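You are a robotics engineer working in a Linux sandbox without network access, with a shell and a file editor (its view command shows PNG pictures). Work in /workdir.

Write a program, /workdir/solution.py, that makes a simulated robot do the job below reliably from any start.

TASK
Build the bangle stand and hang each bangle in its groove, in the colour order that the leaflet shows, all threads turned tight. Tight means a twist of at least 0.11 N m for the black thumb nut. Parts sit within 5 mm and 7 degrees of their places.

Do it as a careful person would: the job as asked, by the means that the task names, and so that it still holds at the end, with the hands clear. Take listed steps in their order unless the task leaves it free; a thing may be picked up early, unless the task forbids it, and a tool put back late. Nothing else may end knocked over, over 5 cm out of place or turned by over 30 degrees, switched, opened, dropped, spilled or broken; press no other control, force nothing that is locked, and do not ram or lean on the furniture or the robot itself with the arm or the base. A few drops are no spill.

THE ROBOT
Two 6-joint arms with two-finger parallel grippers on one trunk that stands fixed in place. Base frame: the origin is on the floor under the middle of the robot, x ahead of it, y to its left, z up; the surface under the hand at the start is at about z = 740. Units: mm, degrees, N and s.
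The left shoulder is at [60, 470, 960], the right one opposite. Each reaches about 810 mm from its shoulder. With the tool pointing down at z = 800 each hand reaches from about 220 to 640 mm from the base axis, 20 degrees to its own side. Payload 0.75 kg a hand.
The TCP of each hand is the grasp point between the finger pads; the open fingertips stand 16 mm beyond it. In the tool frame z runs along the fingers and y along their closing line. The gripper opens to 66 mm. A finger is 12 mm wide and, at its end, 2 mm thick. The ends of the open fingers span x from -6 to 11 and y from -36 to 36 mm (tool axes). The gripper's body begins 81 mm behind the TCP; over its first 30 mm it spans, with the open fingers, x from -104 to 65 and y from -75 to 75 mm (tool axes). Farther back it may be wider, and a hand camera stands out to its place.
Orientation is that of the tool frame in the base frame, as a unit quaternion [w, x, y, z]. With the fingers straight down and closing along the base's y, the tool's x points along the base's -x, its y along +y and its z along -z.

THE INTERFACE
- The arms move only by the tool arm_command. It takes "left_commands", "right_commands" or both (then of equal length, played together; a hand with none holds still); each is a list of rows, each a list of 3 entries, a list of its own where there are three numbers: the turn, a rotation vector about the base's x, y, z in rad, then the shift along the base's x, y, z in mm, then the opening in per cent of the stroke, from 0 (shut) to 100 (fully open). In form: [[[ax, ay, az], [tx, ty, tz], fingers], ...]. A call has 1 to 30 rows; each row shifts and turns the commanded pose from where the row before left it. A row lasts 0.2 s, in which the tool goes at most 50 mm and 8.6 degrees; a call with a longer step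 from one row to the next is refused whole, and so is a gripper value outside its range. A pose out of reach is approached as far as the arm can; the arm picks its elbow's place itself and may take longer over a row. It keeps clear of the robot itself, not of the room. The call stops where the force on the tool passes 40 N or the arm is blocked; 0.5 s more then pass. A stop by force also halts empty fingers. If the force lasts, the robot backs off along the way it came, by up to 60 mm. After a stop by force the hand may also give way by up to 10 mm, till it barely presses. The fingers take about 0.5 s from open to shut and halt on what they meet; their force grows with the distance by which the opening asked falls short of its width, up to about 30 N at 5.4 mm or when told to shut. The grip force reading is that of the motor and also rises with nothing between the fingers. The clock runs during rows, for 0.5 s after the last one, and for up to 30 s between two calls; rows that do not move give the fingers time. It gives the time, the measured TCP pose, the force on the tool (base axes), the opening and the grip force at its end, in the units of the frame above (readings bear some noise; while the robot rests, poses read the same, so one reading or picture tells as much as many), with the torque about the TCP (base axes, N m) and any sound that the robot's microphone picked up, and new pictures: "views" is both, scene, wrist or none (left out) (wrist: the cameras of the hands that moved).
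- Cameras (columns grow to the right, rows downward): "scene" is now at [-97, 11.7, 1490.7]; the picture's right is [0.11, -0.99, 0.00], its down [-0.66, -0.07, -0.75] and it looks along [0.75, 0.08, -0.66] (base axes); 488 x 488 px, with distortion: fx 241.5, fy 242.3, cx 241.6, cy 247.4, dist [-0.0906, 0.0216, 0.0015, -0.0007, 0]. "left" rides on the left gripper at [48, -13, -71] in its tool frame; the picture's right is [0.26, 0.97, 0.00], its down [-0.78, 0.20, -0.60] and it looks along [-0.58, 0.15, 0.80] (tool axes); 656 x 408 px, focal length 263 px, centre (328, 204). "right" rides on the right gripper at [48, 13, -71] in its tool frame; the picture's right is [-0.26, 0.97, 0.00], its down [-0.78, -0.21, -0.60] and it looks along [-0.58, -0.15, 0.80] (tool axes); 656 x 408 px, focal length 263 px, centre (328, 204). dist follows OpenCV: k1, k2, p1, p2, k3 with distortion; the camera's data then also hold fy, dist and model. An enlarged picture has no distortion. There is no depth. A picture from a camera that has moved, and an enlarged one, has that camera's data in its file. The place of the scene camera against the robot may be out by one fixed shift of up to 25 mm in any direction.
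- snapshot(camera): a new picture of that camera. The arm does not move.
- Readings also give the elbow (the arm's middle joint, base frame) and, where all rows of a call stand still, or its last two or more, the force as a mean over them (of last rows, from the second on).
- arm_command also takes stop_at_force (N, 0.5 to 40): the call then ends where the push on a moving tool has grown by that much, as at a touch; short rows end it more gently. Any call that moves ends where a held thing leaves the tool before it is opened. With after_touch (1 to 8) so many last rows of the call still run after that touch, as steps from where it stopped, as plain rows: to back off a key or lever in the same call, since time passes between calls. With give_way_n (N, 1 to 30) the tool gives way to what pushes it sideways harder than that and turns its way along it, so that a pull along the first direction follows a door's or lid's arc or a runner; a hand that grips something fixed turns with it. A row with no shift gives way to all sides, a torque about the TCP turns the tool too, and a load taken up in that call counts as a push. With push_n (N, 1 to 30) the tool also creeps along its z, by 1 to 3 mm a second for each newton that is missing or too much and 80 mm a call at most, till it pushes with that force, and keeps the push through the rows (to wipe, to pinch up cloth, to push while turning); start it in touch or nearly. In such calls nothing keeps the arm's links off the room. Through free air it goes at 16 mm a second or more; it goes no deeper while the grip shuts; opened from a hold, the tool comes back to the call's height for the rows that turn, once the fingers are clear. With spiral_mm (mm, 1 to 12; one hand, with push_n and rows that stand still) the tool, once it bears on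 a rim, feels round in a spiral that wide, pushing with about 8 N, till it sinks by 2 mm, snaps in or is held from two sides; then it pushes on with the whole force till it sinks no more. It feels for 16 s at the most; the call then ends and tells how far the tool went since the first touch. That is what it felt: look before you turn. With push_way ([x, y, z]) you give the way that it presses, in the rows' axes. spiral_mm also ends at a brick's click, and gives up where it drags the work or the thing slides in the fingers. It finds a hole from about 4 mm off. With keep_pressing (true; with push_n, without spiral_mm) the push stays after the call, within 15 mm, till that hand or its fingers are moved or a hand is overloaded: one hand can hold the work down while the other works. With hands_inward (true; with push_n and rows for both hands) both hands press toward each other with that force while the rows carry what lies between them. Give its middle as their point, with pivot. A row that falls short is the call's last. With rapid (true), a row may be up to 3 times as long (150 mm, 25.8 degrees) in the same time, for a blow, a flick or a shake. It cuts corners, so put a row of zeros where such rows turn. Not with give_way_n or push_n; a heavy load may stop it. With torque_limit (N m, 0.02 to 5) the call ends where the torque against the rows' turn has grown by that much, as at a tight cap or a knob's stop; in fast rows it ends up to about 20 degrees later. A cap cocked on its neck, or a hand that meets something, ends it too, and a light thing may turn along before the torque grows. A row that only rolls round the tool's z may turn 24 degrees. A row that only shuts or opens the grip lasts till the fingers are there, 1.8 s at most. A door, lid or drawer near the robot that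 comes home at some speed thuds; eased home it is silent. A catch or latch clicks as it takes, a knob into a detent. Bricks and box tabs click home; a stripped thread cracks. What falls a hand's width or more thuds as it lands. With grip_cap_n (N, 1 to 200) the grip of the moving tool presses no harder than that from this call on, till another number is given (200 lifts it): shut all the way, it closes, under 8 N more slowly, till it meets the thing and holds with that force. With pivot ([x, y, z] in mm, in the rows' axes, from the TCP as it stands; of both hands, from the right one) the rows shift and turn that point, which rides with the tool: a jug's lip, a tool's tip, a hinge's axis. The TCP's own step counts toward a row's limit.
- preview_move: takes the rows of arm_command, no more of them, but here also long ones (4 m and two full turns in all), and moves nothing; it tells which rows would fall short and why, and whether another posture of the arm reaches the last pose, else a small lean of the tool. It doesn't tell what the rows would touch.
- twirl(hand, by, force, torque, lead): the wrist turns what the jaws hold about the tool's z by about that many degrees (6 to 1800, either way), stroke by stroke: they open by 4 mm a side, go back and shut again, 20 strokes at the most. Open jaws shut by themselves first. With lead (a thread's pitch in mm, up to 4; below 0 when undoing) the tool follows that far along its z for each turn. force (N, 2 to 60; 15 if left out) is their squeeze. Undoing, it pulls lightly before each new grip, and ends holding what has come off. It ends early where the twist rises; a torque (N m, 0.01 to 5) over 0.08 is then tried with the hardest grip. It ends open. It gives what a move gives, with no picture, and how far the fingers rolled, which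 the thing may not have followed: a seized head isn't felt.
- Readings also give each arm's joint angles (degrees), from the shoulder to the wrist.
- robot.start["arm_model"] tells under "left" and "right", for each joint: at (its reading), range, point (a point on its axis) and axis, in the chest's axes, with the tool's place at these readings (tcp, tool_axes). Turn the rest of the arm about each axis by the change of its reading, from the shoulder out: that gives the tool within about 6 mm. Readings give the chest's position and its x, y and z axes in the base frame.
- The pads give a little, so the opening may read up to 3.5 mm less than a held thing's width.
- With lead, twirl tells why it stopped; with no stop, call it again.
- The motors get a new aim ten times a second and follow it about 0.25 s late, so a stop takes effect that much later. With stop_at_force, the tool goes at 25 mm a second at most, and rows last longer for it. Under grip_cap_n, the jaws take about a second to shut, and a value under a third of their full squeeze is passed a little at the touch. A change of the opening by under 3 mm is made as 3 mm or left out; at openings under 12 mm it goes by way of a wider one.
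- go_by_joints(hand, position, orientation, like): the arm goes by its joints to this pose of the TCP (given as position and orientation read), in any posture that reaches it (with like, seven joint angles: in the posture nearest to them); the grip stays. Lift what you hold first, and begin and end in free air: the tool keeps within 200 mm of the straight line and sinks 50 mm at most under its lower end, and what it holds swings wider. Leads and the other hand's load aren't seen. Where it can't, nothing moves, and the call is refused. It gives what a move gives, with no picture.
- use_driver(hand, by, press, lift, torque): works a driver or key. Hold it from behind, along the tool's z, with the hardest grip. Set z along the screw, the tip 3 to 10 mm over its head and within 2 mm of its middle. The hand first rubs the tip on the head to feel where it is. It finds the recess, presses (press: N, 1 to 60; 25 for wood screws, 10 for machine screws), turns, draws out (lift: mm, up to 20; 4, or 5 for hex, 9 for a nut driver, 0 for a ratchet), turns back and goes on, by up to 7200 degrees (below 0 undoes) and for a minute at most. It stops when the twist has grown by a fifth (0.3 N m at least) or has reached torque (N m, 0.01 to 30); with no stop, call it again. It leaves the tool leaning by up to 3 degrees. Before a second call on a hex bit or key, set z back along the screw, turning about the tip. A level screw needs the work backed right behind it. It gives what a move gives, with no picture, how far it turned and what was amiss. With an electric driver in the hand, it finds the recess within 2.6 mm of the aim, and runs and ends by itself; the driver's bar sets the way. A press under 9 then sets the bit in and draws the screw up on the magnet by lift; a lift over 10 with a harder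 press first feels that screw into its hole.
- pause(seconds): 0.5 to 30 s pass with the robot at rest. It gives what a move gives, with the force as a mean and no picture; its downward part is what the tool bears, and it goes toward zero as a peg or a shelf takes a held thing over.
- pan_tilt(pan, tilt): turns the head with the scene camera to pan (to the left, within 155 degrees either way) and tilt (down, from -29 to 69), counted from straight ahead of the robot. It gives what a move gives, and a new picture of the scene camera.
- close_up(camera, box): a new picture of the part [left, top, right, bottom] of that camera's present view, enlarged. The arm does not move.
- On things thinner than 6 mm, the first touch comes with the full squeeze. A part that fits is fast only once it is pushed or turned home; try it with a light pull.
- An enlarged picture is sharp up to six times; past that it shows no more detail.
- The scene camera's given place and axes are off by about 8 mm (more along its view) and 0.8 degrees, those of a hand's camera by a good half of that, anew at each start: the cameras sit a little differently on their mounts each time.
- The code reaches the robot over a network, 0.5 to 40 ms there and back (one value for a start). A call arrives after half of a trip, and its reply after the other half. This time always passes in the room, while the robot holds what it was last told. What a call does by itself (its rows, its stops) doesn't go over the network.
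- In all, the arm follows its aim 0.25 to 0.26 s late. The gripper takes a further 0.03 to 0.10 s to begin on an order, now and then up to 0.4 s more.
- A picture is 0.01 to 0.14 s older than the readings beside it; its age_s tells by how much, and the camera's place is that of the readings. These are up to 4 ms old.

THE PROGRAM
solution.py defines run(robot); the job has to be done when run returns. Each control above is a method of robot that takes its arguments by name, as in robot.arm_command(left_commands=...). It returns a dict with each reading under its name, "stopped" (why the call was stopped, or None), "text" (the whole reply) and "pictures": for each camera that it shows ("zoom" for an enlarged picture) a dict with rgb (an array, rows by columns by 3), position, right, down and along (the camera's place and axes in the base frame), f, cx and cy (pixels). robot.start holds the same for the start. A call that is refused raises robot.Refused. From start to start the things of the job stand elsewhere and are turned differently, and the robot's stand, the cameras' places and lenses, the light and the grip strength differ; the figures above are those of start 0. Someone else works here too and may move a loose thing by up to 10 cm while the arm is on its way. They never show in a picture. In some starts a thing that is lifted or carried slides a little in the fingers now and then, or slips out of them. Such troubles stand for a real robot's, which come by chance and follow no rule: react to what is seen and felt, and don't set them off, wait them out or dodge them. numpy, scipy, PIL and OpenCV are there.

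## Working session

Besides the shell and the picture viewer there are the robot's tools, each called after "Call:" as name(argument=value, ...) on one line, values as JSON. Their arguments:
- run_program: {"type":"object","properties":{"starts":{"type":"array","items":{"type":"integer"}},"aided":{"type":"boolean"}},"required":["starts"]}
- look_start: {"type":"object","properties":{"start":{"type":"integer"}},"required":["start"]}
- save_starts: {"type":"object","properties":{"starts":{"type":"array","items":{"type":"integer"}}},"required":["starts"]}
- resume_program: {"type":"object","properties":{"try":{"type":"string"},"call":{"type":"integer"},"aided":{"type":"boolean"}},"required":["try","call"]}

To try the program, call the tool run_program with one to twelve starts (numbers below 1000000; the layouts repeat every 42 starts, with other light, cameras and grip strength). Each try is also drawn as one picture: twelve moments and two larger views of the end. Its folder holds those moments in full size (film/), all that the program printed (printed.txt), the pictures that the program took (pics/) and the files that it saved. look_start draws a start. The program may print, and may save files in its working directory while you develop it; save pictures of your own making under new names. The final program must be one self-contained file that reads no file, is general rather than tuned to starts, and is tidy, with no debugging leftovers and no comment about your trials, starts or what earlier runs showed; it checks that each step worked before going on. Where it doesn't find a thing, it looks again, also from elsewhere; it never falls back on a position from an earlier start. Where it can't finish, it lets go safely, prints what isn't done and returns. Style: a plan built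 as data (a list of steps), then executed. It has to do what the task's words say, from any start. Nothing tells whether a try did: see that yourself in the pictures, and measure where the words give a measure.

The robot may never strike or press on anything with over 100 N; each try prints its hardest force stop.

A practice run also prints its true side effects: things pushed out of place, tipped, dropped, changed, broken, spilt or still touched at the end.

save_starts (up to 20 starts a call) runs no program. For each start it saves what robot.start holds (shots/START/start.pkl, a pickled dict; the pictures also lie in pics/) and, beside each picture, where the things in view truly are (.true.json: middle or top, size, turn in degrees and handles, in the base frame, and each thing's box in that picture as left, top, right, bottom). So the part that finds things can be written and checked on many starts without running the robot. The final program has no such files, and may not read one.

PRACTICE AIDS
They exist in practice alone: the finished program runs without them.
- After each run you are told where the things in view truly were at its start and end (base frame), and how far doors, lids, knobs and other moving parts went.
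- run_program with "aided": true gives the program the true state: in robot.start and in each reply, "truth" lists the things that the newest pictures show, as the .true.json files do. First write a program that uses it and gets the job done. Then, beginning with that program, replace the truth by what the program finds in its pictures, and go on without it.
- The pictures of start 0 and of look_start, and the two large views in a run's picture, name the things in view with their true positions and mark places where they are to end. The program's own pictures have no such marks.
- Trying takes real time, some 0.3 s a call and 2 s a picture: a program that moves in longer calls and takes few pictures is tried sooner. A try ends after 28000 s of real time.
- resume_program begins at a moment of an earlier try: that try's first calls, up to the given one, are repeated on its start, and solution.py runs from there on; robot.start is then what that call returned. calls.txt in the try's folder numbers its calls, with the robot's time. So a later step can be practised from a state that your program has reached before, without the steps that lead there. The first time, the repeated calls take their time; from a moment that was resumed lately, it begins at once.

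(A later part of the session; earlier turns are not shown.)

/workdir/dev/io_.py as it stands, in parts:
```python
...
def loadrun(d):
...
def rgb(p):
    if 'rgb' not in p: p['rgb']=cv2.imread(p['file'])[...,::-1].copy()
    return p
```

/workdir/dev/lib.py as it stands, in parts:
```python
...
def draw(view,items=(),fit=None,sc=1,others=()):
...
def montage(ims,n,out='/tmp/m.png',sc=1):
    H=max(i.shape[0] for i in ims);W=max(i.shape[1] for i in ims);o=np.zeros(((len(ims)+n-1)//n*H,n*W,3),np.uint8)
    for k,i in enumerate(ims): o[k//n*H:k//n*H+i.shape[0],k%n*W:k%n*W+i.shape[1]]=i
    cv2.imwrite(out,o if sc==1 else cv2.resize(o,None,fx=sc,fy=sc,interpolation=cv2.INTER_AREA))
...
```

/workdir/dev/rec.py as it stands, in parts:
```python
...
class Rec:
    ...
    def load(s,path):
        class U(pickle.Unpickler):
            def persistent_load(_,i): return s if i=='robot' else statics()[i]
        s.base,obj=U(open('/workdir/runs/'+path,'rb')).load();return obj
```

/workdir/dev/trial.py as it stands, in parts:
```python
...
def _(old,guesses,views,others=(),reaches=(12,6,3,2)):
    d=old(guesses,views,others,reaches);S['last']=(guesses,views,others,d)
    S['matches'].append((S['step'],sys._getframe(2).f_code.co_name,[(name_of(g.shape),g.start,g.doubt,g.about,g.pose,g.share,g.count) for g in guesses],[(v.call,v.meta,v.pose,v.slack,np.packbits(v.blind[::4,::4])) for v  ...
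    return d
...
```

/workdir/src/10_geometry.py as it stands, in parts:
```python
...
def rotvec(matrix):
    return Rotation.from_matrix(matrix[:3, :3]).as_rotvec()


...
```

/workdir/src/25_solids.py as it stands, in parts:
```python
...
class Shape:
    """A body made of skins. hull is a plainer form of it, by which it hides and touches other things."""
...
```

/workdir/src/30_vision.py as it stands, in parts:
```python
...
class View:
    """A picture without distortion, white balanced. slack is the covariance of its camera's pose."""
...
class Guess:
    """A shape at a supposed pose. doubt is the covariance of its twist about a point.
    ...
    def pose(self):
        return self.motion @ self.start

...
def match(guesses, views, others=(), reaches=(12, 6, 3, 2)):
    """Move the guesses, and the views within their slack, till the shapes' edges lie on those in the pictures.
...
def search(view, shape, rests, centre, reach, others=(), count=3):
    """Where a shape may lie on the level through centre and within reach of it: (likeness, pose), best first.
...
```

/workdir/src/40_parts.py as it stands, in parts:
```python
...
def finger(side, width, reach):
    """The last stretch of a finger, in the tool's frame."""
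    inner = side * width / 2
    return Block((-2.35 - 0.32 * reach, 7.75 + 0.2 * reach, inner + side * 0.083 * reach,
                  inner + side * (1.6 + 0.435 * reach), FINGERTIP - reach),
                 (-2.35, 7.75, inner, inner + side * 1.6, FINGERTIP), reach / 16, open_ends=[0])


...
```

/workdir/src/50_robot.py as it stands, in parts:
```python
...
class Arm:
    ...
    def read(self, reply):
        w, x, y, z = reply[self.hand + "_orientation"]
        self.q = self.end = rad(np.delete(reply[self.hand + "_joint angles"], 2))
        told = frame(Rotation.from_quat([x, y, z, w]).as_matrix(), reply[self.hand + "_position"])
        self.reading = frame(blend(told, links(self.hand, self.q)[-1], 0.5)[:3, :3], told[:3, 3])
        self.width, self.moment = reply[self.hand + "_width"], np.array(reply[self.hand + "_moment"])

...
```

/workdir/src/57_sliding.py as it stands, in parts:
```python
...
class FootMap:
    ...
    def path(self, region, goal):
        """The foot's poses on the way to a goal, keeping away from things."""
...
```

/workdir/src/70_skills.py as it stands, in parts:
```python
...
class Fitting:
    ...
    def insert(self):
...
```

```bash
cd /workdir/runs; cut -c1-230 028_start84/printed.txt | head -100; ls 028_start84 | head -60
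```

```text
== 0 take the hands out of the view (call 0, sim 0, real 0, cpu 1)
== 1 find the foot (call 2, sim 5, real 5, cpu 1)
== 2 find the parts (call 4, sim 5, real 8, cpu 1)
    12   identify long roll [429.5, 390.7, 760.0] 1.49
    12 find long roll [459.5, 375.7, 748.0] ([426.8, 385.7, 762.7], [-0.0, 0.0, 1.0])
    14   identify long roll [339.5, 360.7, 760.0] 1.37
    15   identify long roll [502.0, 320.7, 760.0] 0.92
    16   identify long roll [429.5, 388.2, 760.0] 1.15
    17   identify long roll [587.0, 423.2, 760.0] 0.0
    18   identify long roll [337.0, 493.2, 760.0] 0.39
    18 find long roll [459.5, 375.7, 748.0] ([335.6, 357.1, 763.2], [0.0, -0.0, 1.0])
    20   identify short roll [502.0, 320.7, 760.0] 1.36
    21   identify short roll [559.5, 405.7, 760.0] 0.0
    22   identify short roll [429.5, 388.2, 760.0] 1.17
    23   identify short roll [572.0, 378.2, 760.0] 0.42
    24   identify short roll [439.5, 255.7, 760.0] 0.0
    24 find short roll [459.5, 375.7, 748.0] ([497.8, 318.5, 763.6], [-0.0, 0.0, 1.0])
    26   identify nut [433.0, -107.0, 754.8] 1.45
    26 find nut [426.0, -228.0, 748.0] ([435.6, -107.0, 748.5], [-0.0, -0.0, 1.0])
    28   identify nut [524.0, -211.0, 751.0] 1.29
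    29   identify nut [540.0, -108.0, 754.8] 1.69
    29 find nut [426.0, -228.0, 748.0] ([544.7, -107.7, 749.7], [0.0, -0.0, 1.0])
    31   identify nut [524.0, -211.0, 751.0] 1.29
    32   identify nut [521.0, -209.0, 754.8] 1.3
    33   identify nut [655.0, -404.0, 754.8] 0.0
    34   identify nut [655.0, -403.0, 751.0] 0.0
    35   identify nut [656.0, -334.0, 754.8] 0.0
    35 find nut [426.0, -228.0, 748.0] ([520.9, -209.0, 757.0], [-0.0, -0.0, 1.0])
== 3 calibrate the left arm (call 36, sim 5, real 59, cpu 10)
    37 travel left [439.2, 138.1, 1010.0] tilt 0 q [42, 30, 56, 0, 94, -1] off [-4.9, 0.8, -0.1]
    43 sight left True 1.0 196 chg [11.8, 4.1] res [[0.5, 0.1]]
    44 travel left [511.0, 169.7, 960.0] tilt 12 q [28, 37, 55, 16, 87, -80] off [2.7, -0.9, -0.8]
    46 sight left True 1.0 276 chg [0.7, 0.7] res [[0.9, 0.2]]
    47 travel left [432.0, 103.0, 930.0] tilt 22 q [49, 50, 39, -12, 108, -46] off [2.1, 0.1, 1.1]
    49 sight left True 1.0 171 chg [1.1, 0.3] res [[0.4, 0.1]]
    50 travel left [394.5, 179.3, 900.0] tilt 30 q [39, 7, 120, 8, 24, -6] off [1.0, -1.5, -0.0]
    52 sight left True 0.98 240 chg [1.8, 0.8] res [[0.2, 0.1]]
    53 travel left [468.6, 136.1, 960.0] tilt 20 q [33, 50, 33, 19, 112, 49] off [-0.3, 0.1, 0.3]
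    55 sight left True 0.99 165 chg [0.6, 0.2] res [[0.7, 0.2]]
    56 travel left [334.4, 33.3, 990.0] tilt 20 q [65, 32, 59, -16, 91, 93] off [-1.1, -0.4, -0.6]
    58 sight left True 0.88 221 chg [2.9, 0.1] res [[1.6, 0.1]]
    59 travel left [473.3, 107.4, 900.0] tilt 10 q [39, 52, 38, 7, 101, 18] off [-1.0, 0.9, 2.0]
    61 sight left True 1.0 159 chg [0.2, 0.0] res [[7.4, 4.1], [4.1, 0.5], [3.1, 0.5], [1.0, 0.1], [0.5, 0.1], [0.9, 0.2], [1.6, 0.1], [0.3, 0.1]]
    62 travel left [290.0, 440.0, 1060.0] tilt 0 q [8, -27, 117, 4, 90, 9] off [-0.7, -1.6, -1.1]
== 4 calibrate the right arm (call 62, sim 40, real 99, cpu 12)
    63 travel right [389.7, -43.5, 1010.0] tilt 0 q [53, 42, 35, 0, 103, -1] off [-2.3, -0.6, -0.7]
    69 sight right True 0.92 257 chg [10.4, 3.2] res [[0.1, 0.0]]
    70 travel right [336.6, 30.5, 960.0] tilt 12 q [66, 48, 34, -13, 95, 73] off [1.2, -0.3, 4.3]
    72 sight right True 1.0 150 chg [0.5, 0.1] res [[0.7, 0.1]]
    73 travel right [394.5, -73.4, 930.0] tilt 22 q [46, 52, 34, 14, 110, 42] off [0.3, -0.7, -0.3]
    75 sight right True 1.0 127 chg [0.8, 0.2] res [[0.1, 0.0]]
    76 travel right [412.9, -12.0, 900.0] tilt 30 q [54, 30, 84, 0, 37, -3] off [1.1, 0.4, -2.2]
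    78 sight right True 1.0 228 chg [0.7, 0.3] res [[0.5, 0.1]]
    79 travel right [494.2, -123.0, 990.0] tilt 20 q [33, 44, 37, 19, 98, -91] off [-1.2, 0.0, 0.6]
    81 sight right True 1.0 283 chg [0.9, 0.2] res [[0.4, 0.1]]
    82 travel right [390.8, -38.6, 900.0] tilt 10 q [55, 51, 40, -4, 99, -22] off [-2.1, -1.5, -1.3]
    84 sight right True 1.0 250 chg [0.2, 0.0] res [[2.9, 1.9], [0.3, 0.2], [2.4, 0.4], [1.5, 0.3], [2.4, 0.4], [0.2, 0.0], [0.4, 0.1], [0.4, 0.0]]
    85 travel right [290.0, -430.0, 1060.0] tilt 0 q [12, -25, 115, -1, 90, 8] off [1.6, 0.2, -3.1]
== 5 set the foot where both arms reach it (call 85, sim 63, real 138, cpu 14)
    86 slide left [-96.1, -2.7, 9.0] to [462.3, 50.3] 24.9 4
    87 travel left [376.4, 83.6, 818.0] tilt 0 q [50, 37, 82, 4, 62, -37] off [2.8, -1.0, 0.6]
    92 settle [3.6, 0.7, 0.8] -> [0.3, 0.3, 0.9] 0.9 n 2 
    94 grip 46.4
    96 foot [466.6, 77.0] 16.1 1.0 vs expected [1.5, 1.2]
    98 foot [466.3, 54.6] 26.5 0.99 vs expected [1.1, 0.6]
   100 foot [466.2, 53.4] 26.8 0.98 vs expected [0.8, 0.1]
   103 slide right [-96.1, -2.7, 9.0] to [326.2, 13.4] 94.3 14
   104 travel left [290.0, 440.0, 1060.0] tilt 0 q [8, -26, 117, 4, 90, 9] off [2.0, -1.8, -0.9]
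   105 travel right [381.6, 7.7, 818.0] tilt 0 q [57, 55, 48, -1, 77, 117] off [3.7, -1.8, 0.8]
   111 settle [0.7, 1.9, 2.4] -> [0.8, 1.2, 0.3] 0.3 n 3 NO
   113 settle [-1.6, -0.5, 0.5] -> [-0.6, -0.8, 0.2] 0.3 n 1 
   114 grip 46.4
   116 foot [455.6, 49.8] 37.8 1.0 vs expected [3.5, 2.5]
   118 foot [438.8, 51.2] 47.0 0.99 vs expected [6.0, 3.6]
   120 foot [408.1, 51.4] 56.9 0.99 vs expected [6.9, 3.5]
   122 foot [386.4, 57.5] 68.8 1.0 vs expected [11.4, 6.4]
   124 foot [355.3, 56.0] 87.2 1.0 vs expected [11.4, 6.8]
   126 foot [337.4, 36.2] 102.9 0.99 vs expected [11.4, 6.5]
   128 foot [321.9, 11.3] 98.7 0.93 vs expected [6.2, 2.8]
   130 foot [320.8, 10.6] 97.9 0.92 vs expected [3.4, 0.5]
   133 foot [320.3, 10.5] 97.6 0.93 vs expected [0.5, 0.3]
== 6 put the sign in its place (call 133, sim 106, real 228, cpu 19)
   134 travel left [167.9, 263.3, 1036.3] tilt 44 q [76, -53, 146, -18, 48, 31] off [-1.0, -0.9, 1.2]
   136 sight left True 0.98 256 chg [3.5, 0.3] res [[7.4, 4.1], [3.6, 0.5], [2.2, 0.3], [0.6, 0.2], [0.8, 0.1], [0.2, 0.1], [2.2, 0.1], [0.3, 0.1], [0.5, 0.1]]
   137 travel right [536.7, -276.7, 845.1] tilt 0 q [23, 37, 75, -1, 67, 101] off [1.1, -1.6, 3.9]
   138   identify sign [536.4, -274.0, 772.1] 0.57
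Trying to put the sign in its place: the sign is no longer where it was
   139 travel left [290.0, 440.0, 1060.0] tilt 0 q [7, -26, 116, 4, 91, 7] off [-1.1, 0.3, -4.0]
   140 travel right [290.0, -430.0, 1060.0] tilt 0 q [12, -25, 115, -2, 89, 9] off [-1.3, 0.9, -4.5]
   143   identify sign [554.2, -287.9, 746.0] 1.27
   144   identify sign [538.4, -276.0, 766.0] 1.18
   145   identify sign [685.3, -156.9, 766.0] 0.0
   146   identify sign [675.4, -160.8, 746.0] 0.0
   147   identify sign [433.1, -144.9, 766.0] 0.0
   147 find sign [536.4, -274.0, 772.1] ([533.4, -273.3, 746.2], [-0.1, 0.1, 1.0])
   148 travel left [167.9, 263.3, 1036.3] tilt 44 q [76, -53, 146, -18, 49, 30] off [2.1, 1.1, 2.1]
   150 sight left True 0.98 257 chg [0.2, 0.0] res [[7.5, 4.1], [3.5, 0.5], [2.2, 0.3], [0.6, 0.2], [0.8, 0.2], [0.1, 0.1], [2.3, 0.1], [0.3, 0.1], [0.3, 0.1], [0.2, 0.0]]
   151 travel right [540.0, -280.3, 840.7] tilt 4 q [22, 40, 72, 2, 71, 95] off [-2.2, 1.2, 2.2]
   152   identify sign [534.8, -274.3, 768.1] 0.9
Trying to put the sign in its place: the sign is no longer where it was
calls.txt
film
film.png
log.pkl
mark_0.pkl
mark_1.pkl
mark_2.pkl
mark_3.pkl
mark_4.pkl
mark_5.pkl
matches.pkl
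o0166_take.jpg
o0180_sign.jpg
o0185_sign.jpg
o0197_sign.jpg
o0202_sign.jpg
pics
printed.txt
solution.py
survey.jpg
```

View /workdir/runs/028_start84/film.png

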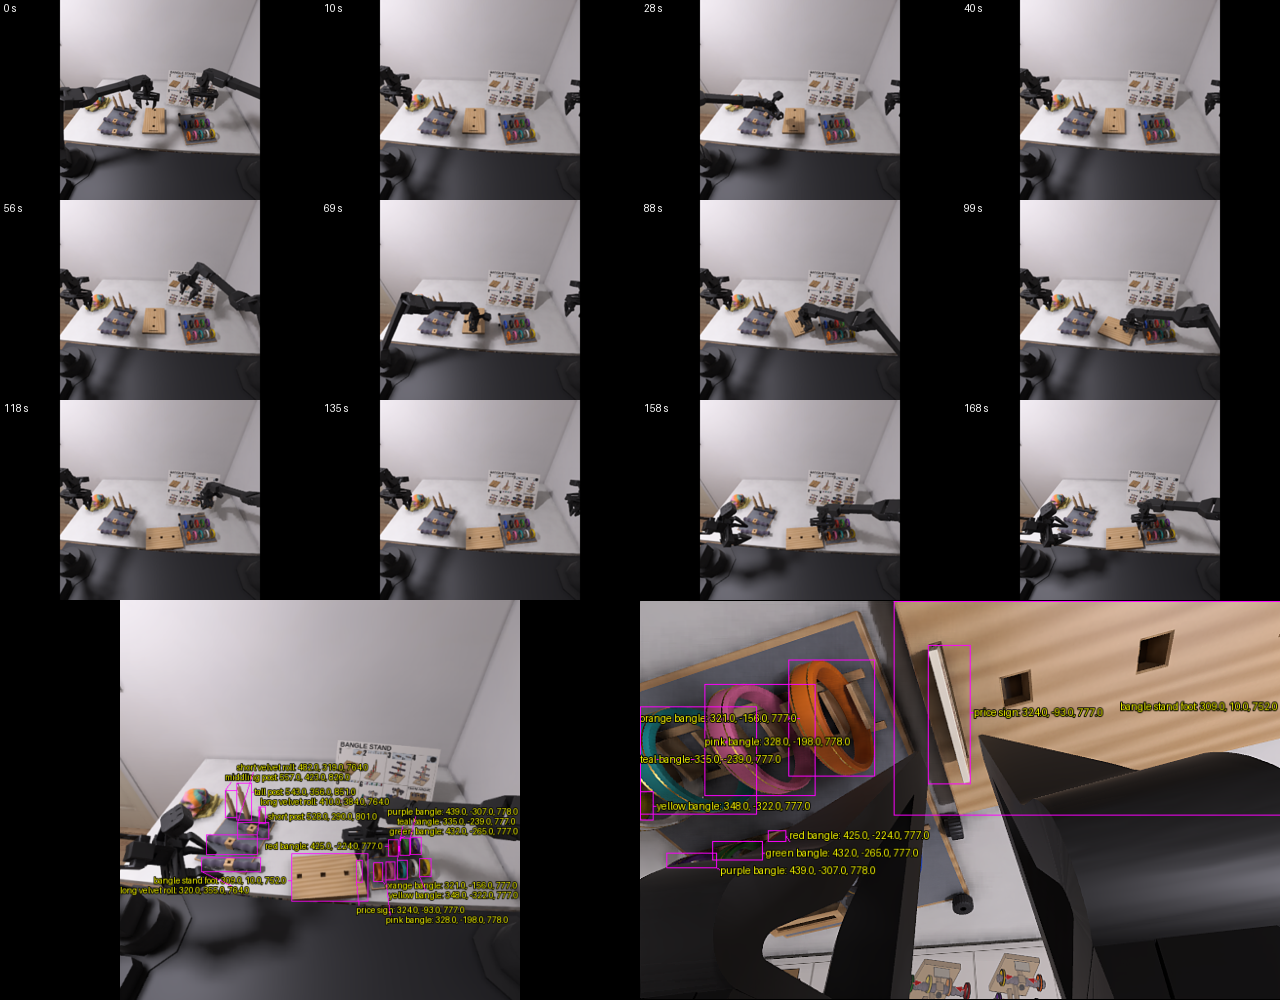

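```bash
cd /workdir/runs/028_start84; cat /tmp/mont.py; ls pics | sed -n '36,50p'; python /tmp/mont.py /tmp/a.png 1 0.8 o0180_sign.jpg o0185_sign.jpg o0197_sign.jpg o0202_sign.jpg; python /tmp/mont.py /tmp/b.png 2 0.9 pics/039_*.png pics/041_*.png pics/065_*.png pics/067_*.png pics/138*.png o0166_take.jpg
```

```text
import sys,cv2,numpy as np
out=sys.argv[1]; n=int(sys.argv[2]); sc=float(sys.argv[3]); fs=sys.argv[4:]
ims=[cv2.imread(f) for f in fs]
ims=[cv2.resize(i,None,fx=sc,fy=sc,interpolation=cv2.INTER_CUBIC if sc>1 else cv2.INTER_AREA) for i in ims]
H=max(i.shape[0] for i in ims);W=max(i.shape[1] for i in ims)
R=(len(ims)+n-1)//n
o=np.zeros((R*H,n*W,3),np.uint8)
for k,i in enumerate(ims):
    cv2.putText(i,fs[k].split('/')[-1][:-4],(3,14),0,0.45,(0,255,255),1)
    o[k//n*H:k//n*H+i.shape[0],k%n*W:k%n*W+i.shape[1]]=i
cv2.imwrite(out,o)
018_zoom.png
019_zoom.json
019_zoom.png
020_zoom.json
020_zoom.png
021_zoom.json
021_zoom.png
023_zoom.json
023_zoom.png
024_zoom.json
024_zoom.png
025_zoom.json
025_zoom.png
026_zoom.json
026_zoom.png[ WARN:0@0.011] global loadsave.cpp:275 findDecoder imread_('pics/039_*.png'): can't open/read file: check file path/integrity
[ WARN:0@0.011] global loadsave.cpp:275 findDecoder imread_('pics/041_*.png'): can't open/read file: check file path/integrity
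[ WARN:0@0.011] global loadsave.cpp:275 findDecoder imread_('pics/065_*.png'): can't open/read file: check file path/integrity
[ WARN:0@0.022] global loadsave.cpp:275 findDecoder imread_('pics/138*.png'): can't open/read file: check file path/integrity
Traceback (most recent call last):
  File "/tmp/mont.py", line 4, in <module>
    ims=[cv2.resize(i,None,fx=sc,fy=sc,interpolation=cv2.INTER_CUBIC if sc>1 else cv2.INTER_AREA) for i in ims]
         ~~~~~~~~~~^^^^^^^^^^^^^^^^^^^^^^^^^^^^^^^^^^^^^^^^^^^^^^^^^^^^^^^^^^^^^^^^^^^^^^^^^^^^^^
cv2.error: OpenCV(4.12.0) /io/opencv/modules/imgproc/src/resize.cpp:4208: error: (-215:Assertion failed) !ssize.empty() in function 'resize'
```

View /tmp/a.png

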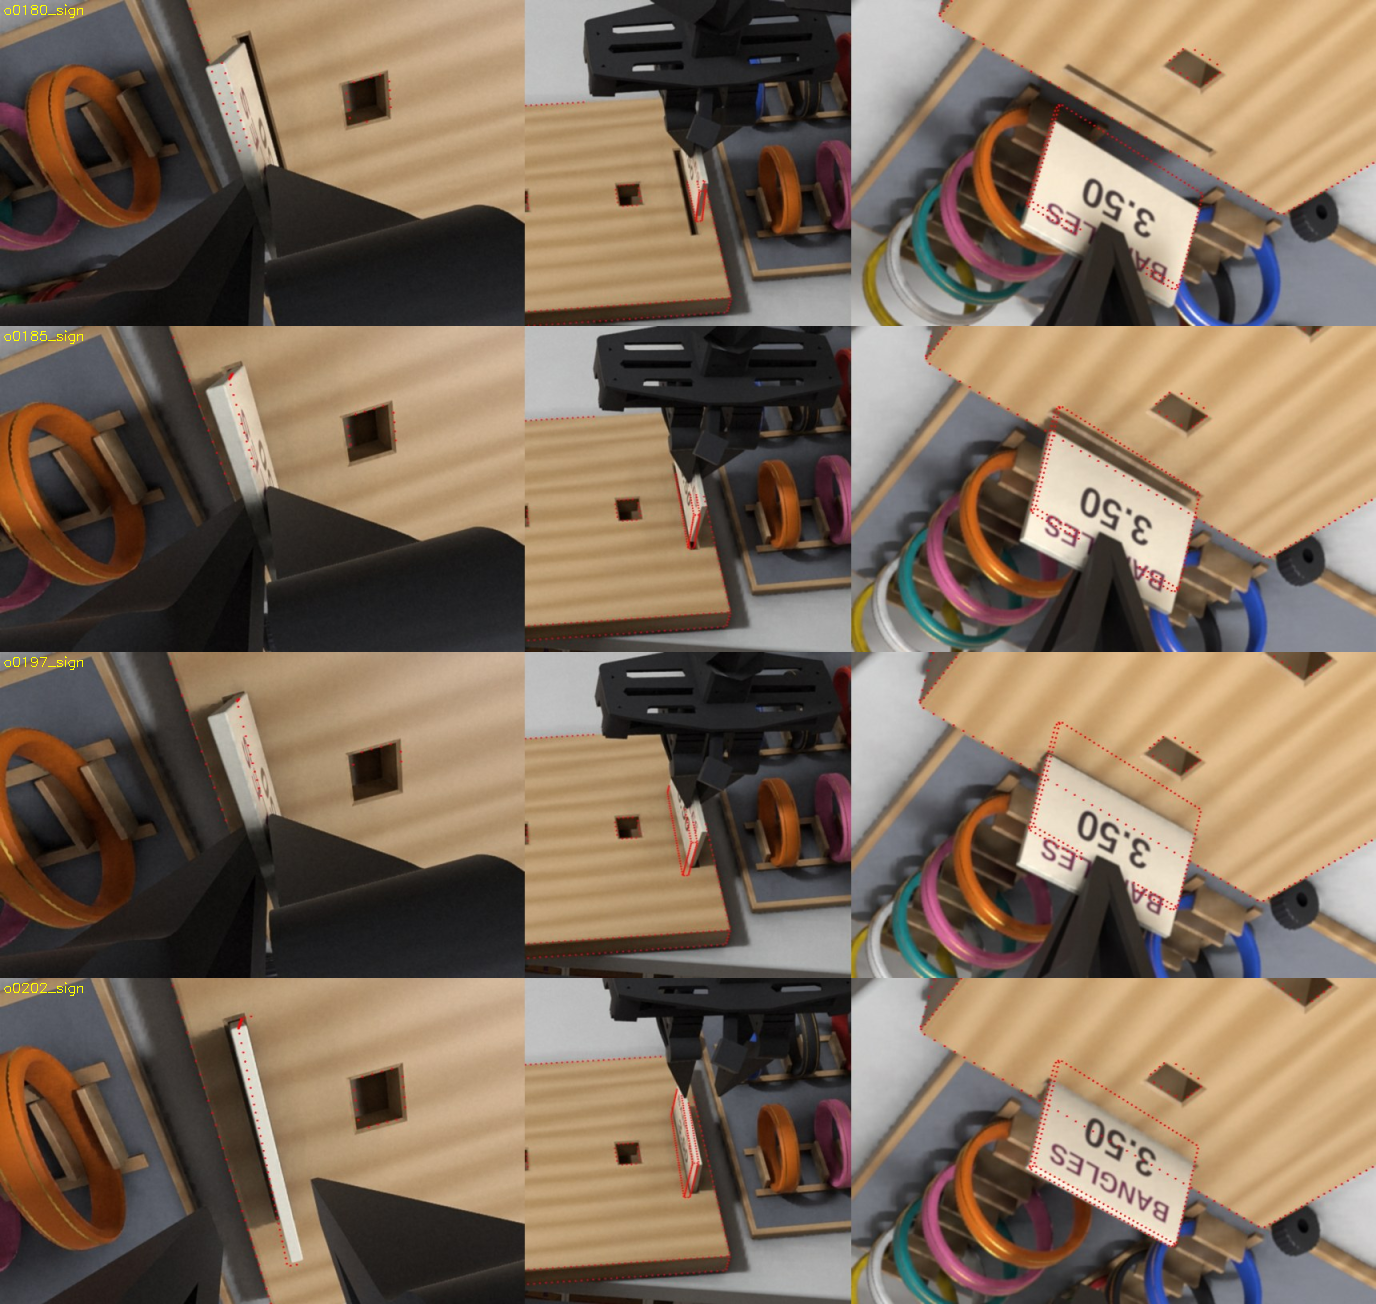

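```bash
cd /workdir/runs/028_start84; cat ../../dev/io_.py; sed -n '36,44p' calls.txt | cut -c1-150; ls pics | grep png | tr '\n' ' '
```

```text
import json,pickle,glob,os,numpy as np,cv2
def loadpic(f):
    p=json.load(open(f[:-4]+'.json'))
    p={k:(np.array(v) if isinstance(v,list) else v) for k,v in p.items()}
    p['rgb']=cv2.imread(f)[...,::-1].copy();p['file']=f
    return p
def loadrun(d):
    L=pickle.load(open(d+'/log.pkl','rb'))
    files=sorted(glob.glob(d+'/pics/*.png'),key=lambda f:int(os.path.basename(f).split('_')[0]))
    by={}
    for f in files: by.setdefault(f[:-4].split('_')[-1],[]).append(f)
    for n,k,r in L:
        for c,p in r['pictures'].items():
            if by.get(c): p['file']=by[c].pop(0)
    return L
def rgb(p):
    if 'rgb' not in p: p['rgb']=cv2.imread(p['file'])[...,::-1].copy()
    return p
36 14.5 s close_up
37 17.4 s arm_command
38 18.4 s arm_command
39 18.4 s close_up
40 19.3 s arm_command
41 19.4 s close_up
42 19.4 s close_up
43 19.6 s snapshot
44 22.4 s arm_command
000_left.png 000_right.png 000_scene.png 004_zoom.png 005_zoom.png 006_zoom.png 007_zoom.png 008_zoom.png 009_zoom.png 010_zoom.png 011_zoom.png 012_zoom.png 013_zoom.png 014_zoom.png 015_zoom.png 016_zoom.png 017_zoom.png 018_zoom.png 019_zoom.png 020_zoom.png 021_zoom.png 023_zoom.png 024_zoom.png 025_zoom.png 026_zoom.png 027_zoom.png 028_zoom.png 029_zoom.png 030_zoom.png 031_zoom.png 032_zoom.png 033_zoom.png 034_zoom.png 035_zoom.png 036_zoom.png 037_zoom.png 038_zoom.png 042_zoom.png 044_zoom.png 045_zoom.png 046_left.png 048_zoom.png 049_left.png 052_zoom.png 053_zoom.png 056_zoom.png 057_zoom.png 059_zoom.png 060_zoom.png 063_zoom.png 064_zoom.png 066_zoom.png 067_zoom.png 072_zoom.png 075_zoom.png 076_zoom.png 077_right.png 079_zoom.png 080_right.png 083_zoom.png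 084_zoom.png 086_zoom.png 087_zoom.png 090_zoom.png 091_zoom.png 093_zoom.png 094_zoom.png 097_zoom.png 099_zoom.png 100_left.png 109_zoom.png 111_zoom.png 113_zoom.png 116_zoom.png 120_zoom.png 121_right.png 132_zoom.png 134_zoom.png 136_zoom.png 139_zoom.png 141_zoom.png 143_zoom.png 145_zoom.png 147_zoom.png 151_zoom.png 154_zoom.png 155_zoom.png 157_zoom.png 161_zoom.png 162_zoom.png 163_zoom.png 164_zoom.png 165_zoom.png 166_zoom.png 167_zoom.png 170_zoom.png 171_zoom.png 173_zoom.png 177_zoom.png 178_zoom.png 179_zoom.png 180_zoom.png 181_zoom.png 182_zoom.png 183_zoom.png 185_zoom.png 186_zoom.png 189_zoom.png 199_zoom.png 201_zoom.png 202_zoom.png 203_zoom.png 204_zoom.png 208_zoom.png 209_zoom.png 210_zoom.png 220_zoom.png 221_zoom.png 222_zoom.png 226_zoom.png 227_zoom.png 228_zoom.png 
```

```bash
cd /workdir/dev; cat > rp.py <<'EOF'
"dev: replay of the matches of a real run"
import sys,pickle;sys.path.insert(0,'/workdir/dev')
import lib
from lib import *
from io_ import *
class Run:
    def __init__(s,name):
        s.dir='/workdir/runs/'+name;s.L=loadrun(s.dir);s.M=pickle.load(open(s.dir+'/matches.pkl','rb'))
        s.base=min([v[0] for m in s.M for v in m[3]] or [0]);s.base=0 if s.base<len(s.L) and s.base<10 else s.find_base()
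    def find_base(s):
        import re
        return int(re.search(r'\(call (\d+)',open(s.dir+'/printed.txt').read()).group(1))
    def pic(s,call):
        return rgb(dict(next(iter(s.L[call-s.base][2]['pictures'].values()))))
    def cam(s,call): return s.L[call-s.base][1]['camera']
    def view(s,v):
        call,(meta,white),pose,slack,blind=v;V=View(s.pic(call),pose,white);V.slack=slack;V.call=call;V.cam=s.cam(call)
        h,w=V.blind[::4,::4].shape;V.blind=cv2.resize(np.unpackbits(blind)[:h*w].reshape(h,w),tuple(V.size),interpolation=cv2.INTER_NEAREST);return V
    def shape(s,n): return KINDS[n].shape
    def get(s,i):
        step,who,G,V,O,reaches,d=s.M[i]
        return [Guess(s.shape(g[0]),g[1],g[2],g[3]) for g in G],[s.view(v) for v in V],[(s.shape(n),p) for n,p in O],reaches
    def where(s,name=None,who=None,call=None,cam=None):
        return [i for i,m in enumerate(s.M) if (name is None or m[2][0][0].endswith(name)) and (who is None or m[1] in who.split()) and (call is None or call in [v[0] for v in m[3]]) and (cam is None or s.cam(m[3][0][0]) in cam)]
    def truth(s,call,name):
        for n,k,r in s.L[call-s.base::-1]:
            t=r.get('truth');t=t.get('things',t) if isinstance(t,dict) else t
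            f=[x for x in t or [] if name in x['name']]
            if f: return f
    def mark(s,i):
        from rec import Rec
        class R: start={};Refused=Exception
        rb=Rec(R());return rb.load(s.dir.split('runs/')[1]+f'/mark_{i}.pkl')
def show(G,V,O,D=None,H=408):
    return np.hstack([cv2.resize(draw(v,[(g.shape,m@g.pose) for g in G],others=[(s,m@p) for s,p in O]),None,fx=H/v.size[1],fy=H/v.size[1],interpolation=cv2.INTER_AREA) for v,m in zip(V,D or [IDENTITY]*len(V))])
EOF
cat > /tmp/t1.py <<'EOF'
import sys;sys.path.insert(0,'/workdir/dev')
from rp import *
ims=[]
for n in ('028_start84','028_start46','028_start51'):
    R=Run(n)
    for i in R.where('sign','sight_part')[:2]:
        G,V,O,re=R.get(i);match(G,V,O,re);ims.append(show(G,V,O));print(n,i,V[0].call,G[0].share,G[0].count,G[0].start[:3,3],G[0].pose[:3,3])
print(R.truth(V[0].call,'sign'))
montage(ims,2,'/tmp/a.png')
EOF
python /tmp/t1.py
```

```text
Traceback (most recent call last):
  File "/tmp/t1.py", line 8, in <module>
    print(R.truth(V[0].call,'sign'))
                  ^
NameError: name 'V' is not defined
```

View /tmp/a.png

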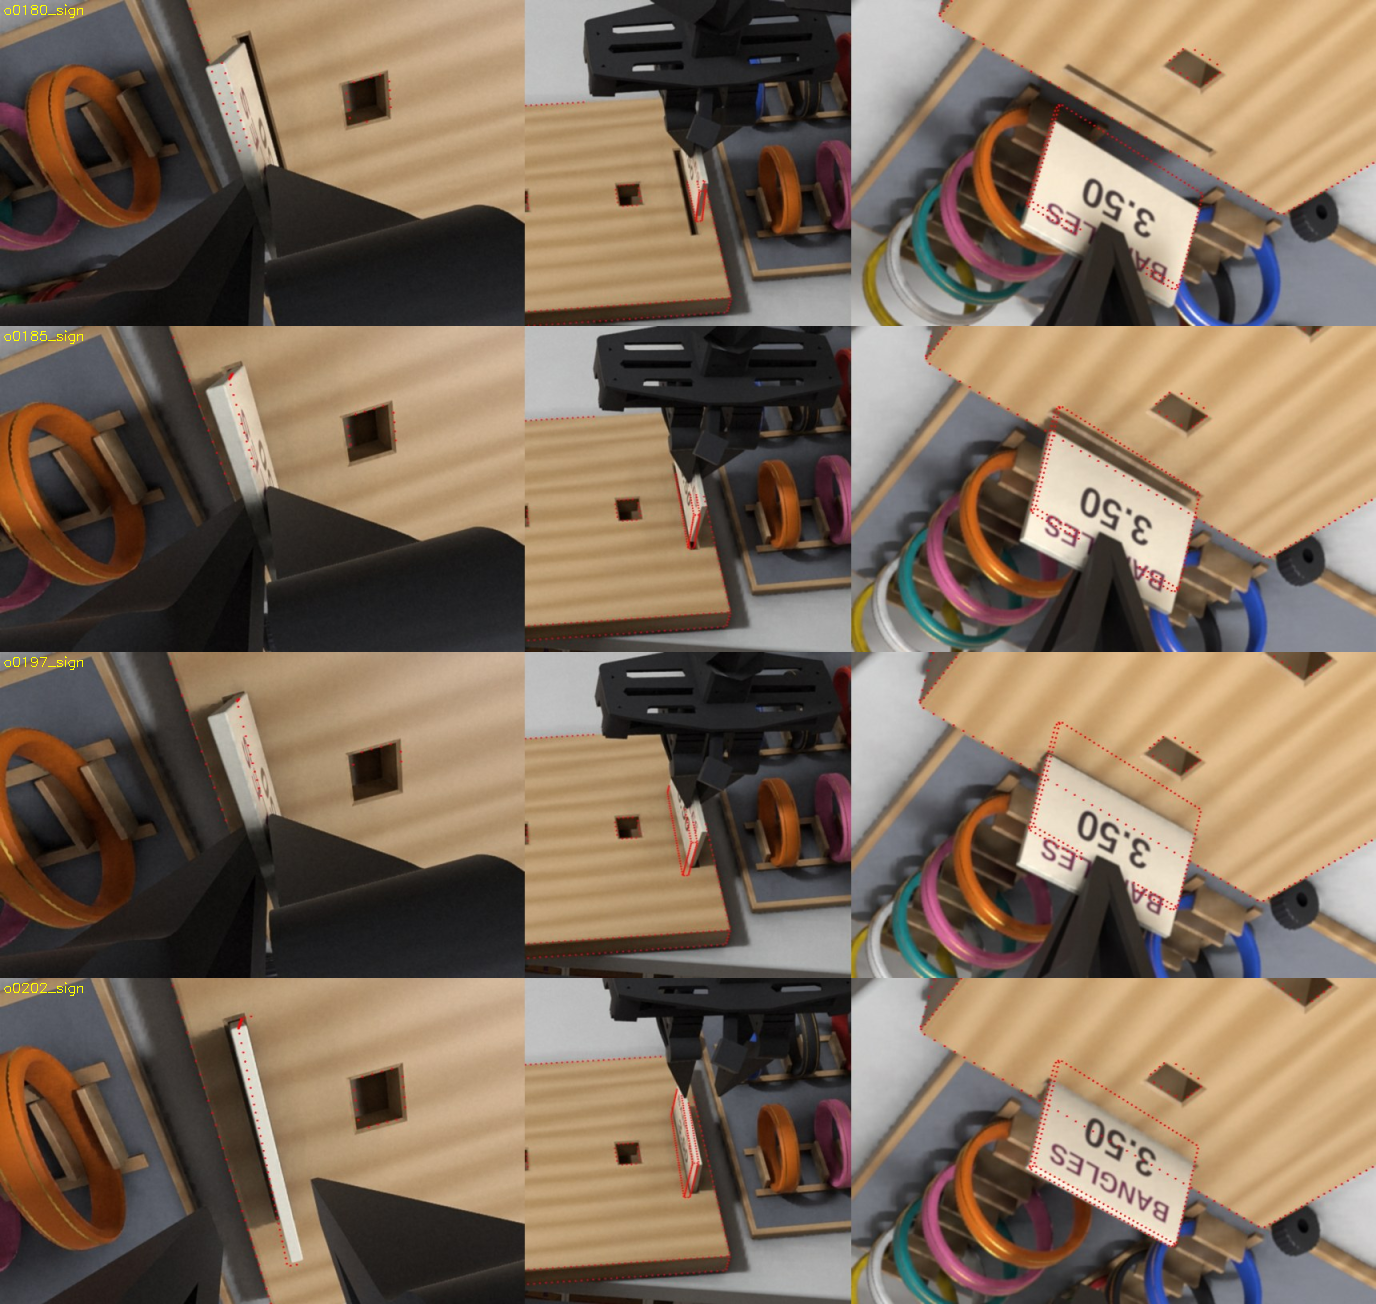

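```bash
cd /workdir/dev; sed -i "s/sys._getframe(2).f_code.co_name/next(n for n in (sys._getframe(i).f_code.co_name for i in range(2,6)) if n not in('fit','<listcomp>'))/" trial.py; cat > /tmp/t1.py <<'EOF'
import sys;sys.path.insert(0,'/workdir/dev')
from rp import *
ims=[]
for n in ('028_start84','028_start46','028_start51'):
    R=Run(n)
    for i in [i for i in R.where('sign',cam='right') if R.M[i][5]==(14,8,4,2)][:3:2]:
        G,V,O,re=R.get(i);match(G,V,O,re);ims.append(show(G,V,O));print(n,i,V[0].call,G[0].share,G[0].count,G[0].start[:3,3],G[0].pose[:3,3])
print(R.truth(V[0].call,'sign'))
montage(ims,2,'/tmp/a.png')
EOF
python /tmp/t1.py
```

```text
028_start84 120 138 0.2543859649122807 29 [ 536.4  -274.    750.11] [ 535.1  -274.66  750.2 ]
028_start84 150 166 0.03389830508474576 2 [ 533.65 -273.17  745.99] [ 534.8  -274.08  745.91]
028_start46 150 180 0.5111111111111111 23 [ 575.21 -268.85  750.1 ] [ 574.76 -268.86  749.99]
028_start46 179 208 0.2777777777777778 25 [ 582.87 -272.04  738.44] [ 578.8  -272.16  738.65]
028_start51 265 148 0.5423728813559322 32 [ 573.45 -364.59  749.29] [ 574.69 -368.81  747.38]
028_start51 291 176 0.3805309734513274 43 [ 580.53 -369.18  745.14] [ 580.23 -363.57  745.77]
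[{'name': 'price sign', 'centre': [593.0, -349.0, 772.0], 'size': [66.0, 4.0, 44.0], 'yaw': -92.0, 'tilt': 0, 'foot_top_z': [750.0, 794.0]}]
```

View /tmp/a.png

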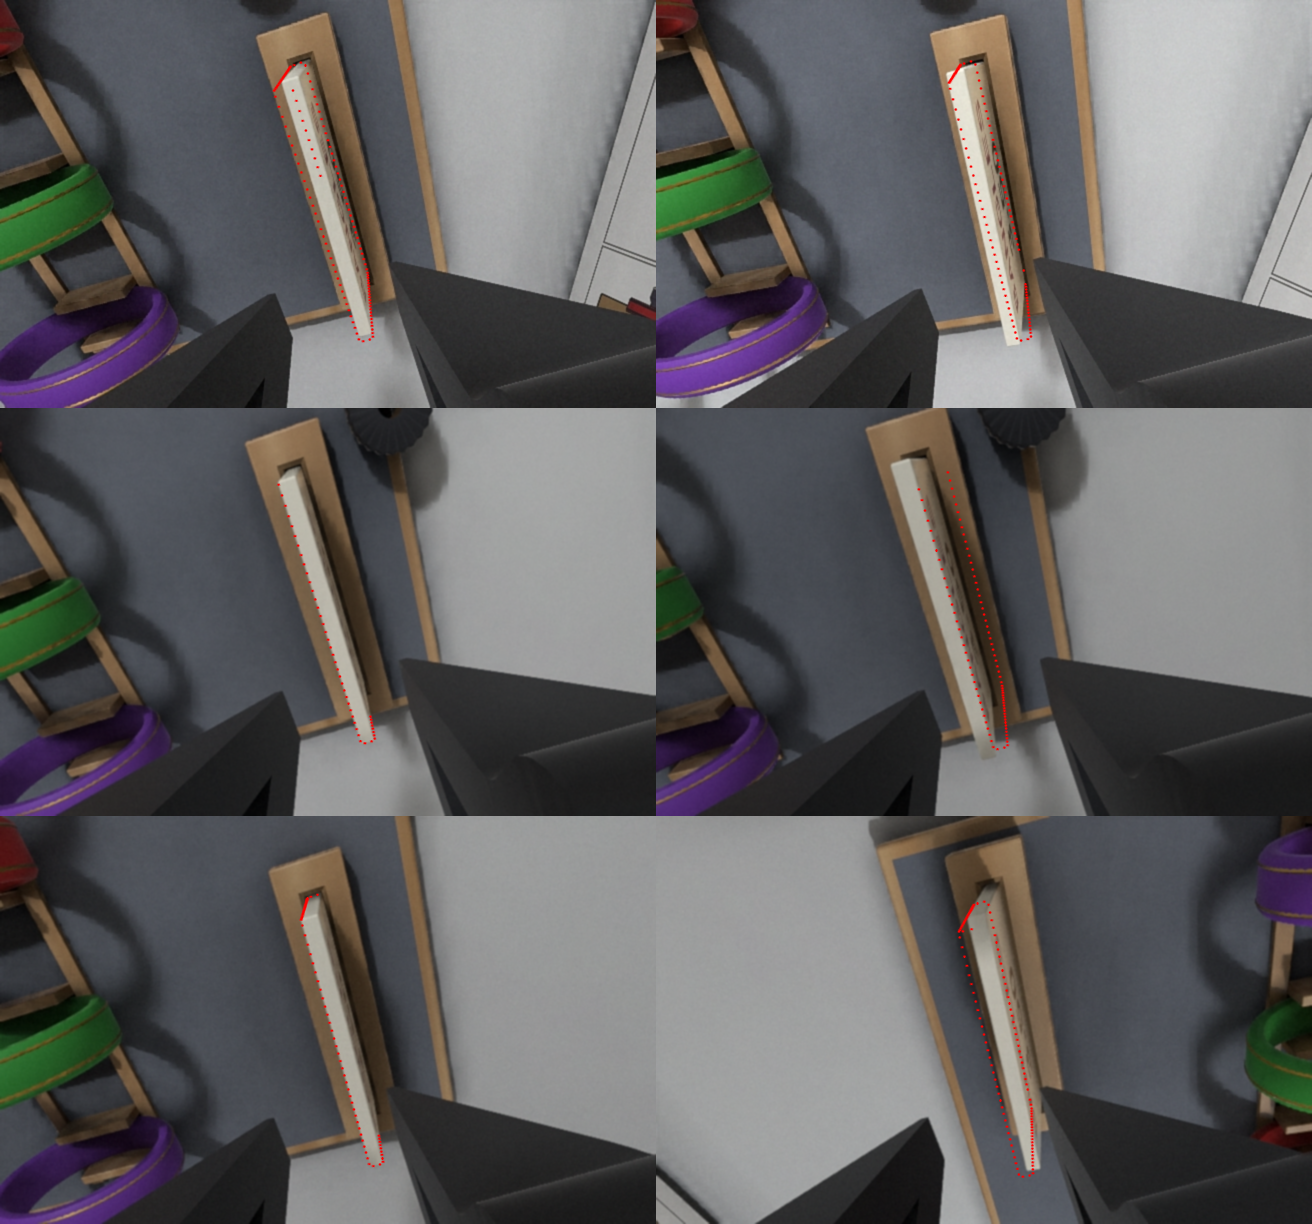

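```bash
cd /workdir/dev; cat > /tmp/t2.py <<'EOF'
import sys;sys.path.insert(0,'/workdir/dev')
from rp import *
ims=[]
for n in ('028_start84','028_start46','028_start51','028_start48'):
    R=Run(n)
    for i in R.where('?'):
        step,who,G,V,O,re,d=R.M[i];v=R.view(V[0]);w=R.L[v.call-1][2][v.cam+'_width']
        tips = Shape(Skin([finger(side, w, 18) for side in (-1, 1)], is_black, DARK_HUE))
        im=draw(v,[(tips,G[0][4])]);cv2.putText(im,f'{n[-2:]} {v.cam} {w} {G[0][5]:.2f}',(5,20),0,.7,(0,255,255),2);ims.append(im)
        print(n,v.cam,w,round(G[0][5],2),G[0][1][:3,3],deg(rotvec(G[0][1])),G[0][4][:3,3],deg(rotvec(G[0][4])))
montage(ims,4,'/tmp/a.png',.55)
EOF
python /tmp/t2.py
```

```text
028_start84 left 30.0 0.34 [-1.85  3.07 -1.92] [-1.89 -1.71 -0.91] [-1.65  3.08 -2.09] [-1.97 -1.56 -0.82]
028_start84 left 65.9 0.84 [-2.76  5.49 -3.2 ] [-3.33 -2.67 -1.71] [-5.7   5.29  5.58] [-3.16 -2.39 -1.84]
028_start84 right 30.0 0.85 [ 3.03 -1.04  1.77] [0.43 2.31 0.61] [ 3.61 -0.99 -0.57] [0.68 2.08 0.34]
028_start84 right 65.9 1.0 [0. 0. 0.] [0. 0. 0.] [ 0.15  0.09 -0.42] [ 0.08  0.   -0.  ]
028_start46 left 30.0 0.74 [ 1.06 -1.75  1.  ] [1.07 0.94 0.52] [ 2.16 -1.78 -2.31] [0.9  0.66 0.61]
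028_start46 left 66.0 0.99 [-0.14 -0.55 -0.01] [ 0.32 -0.09  0.21] [-0.02  0.21 -0.01] [ 0.18 -0.12  0.19]
028_start46 right 30.0 0.65 [ 4.66 -0.23  2.89] [-0.12  3.61  0.47] [ 5.69 -0.26 -1.42] [-0.06  3.51  0.38]
028_start46 right 66.0 0.96 [0. 0. 0.] [0. 0. 0.] [-0.07  0.06 -0.34] [ 0.08 -0.11 -0.13]
028_start51 left 30.1 0.77 [1.52 3.29 0.34] [-1.82  0.97 -1.26] [ 4.2   2.81 -6.37] [-1.73  0.84 -1.47]
028_start51 left 65.9 0.93 [-0.44  0.12 -0.33] [-0.11 -0.4   0.01] [-1.19  0.94  3.39] [-0.47 -0.18  0.65]
028_start51 right 30.1 0.98 [ 0.94 -1.23  0.4 ] [0.66 0.66 0.5 ] [-1.12 -1.63  6.  ] [0.83 0.41 0.14]
028_start51 right 65.9 1.0 [ 0.15 -0.56 -0.01] [0.3  0.08 0.19] [ 0.27  0.11 -0.6 ] [0.26 0.04 0.06]
028_start48 left 30.0 0.67 [ 3.85 -2.85  2.89] [1.84 3.16 0.66] [ 6.59 -4.21 -4.8 ] [1.86 2.98 0.65]
028_start48 left 66.1 0.85 [-0.13 -0.55 -0.02] [ 0.35 -0.09  0.2 ] [-0.31  0.33 -0.34] [ 0.31 -0.13  0.13]
028_start48 right 30.0 0.89 [-2.14 -2.04 -1.9 ] [ 1.31 -1.86  0.52] [-4.19 -2.43  2.93] [ 1.19 -1.59  0.52]
028_start48 right 66.1 1.0 [ 0.16 -0.56 -0.01] [0.29 0.08 0.2 ] [-0.26 -0.05  0.05] [0.25 0.1  0.15]
```

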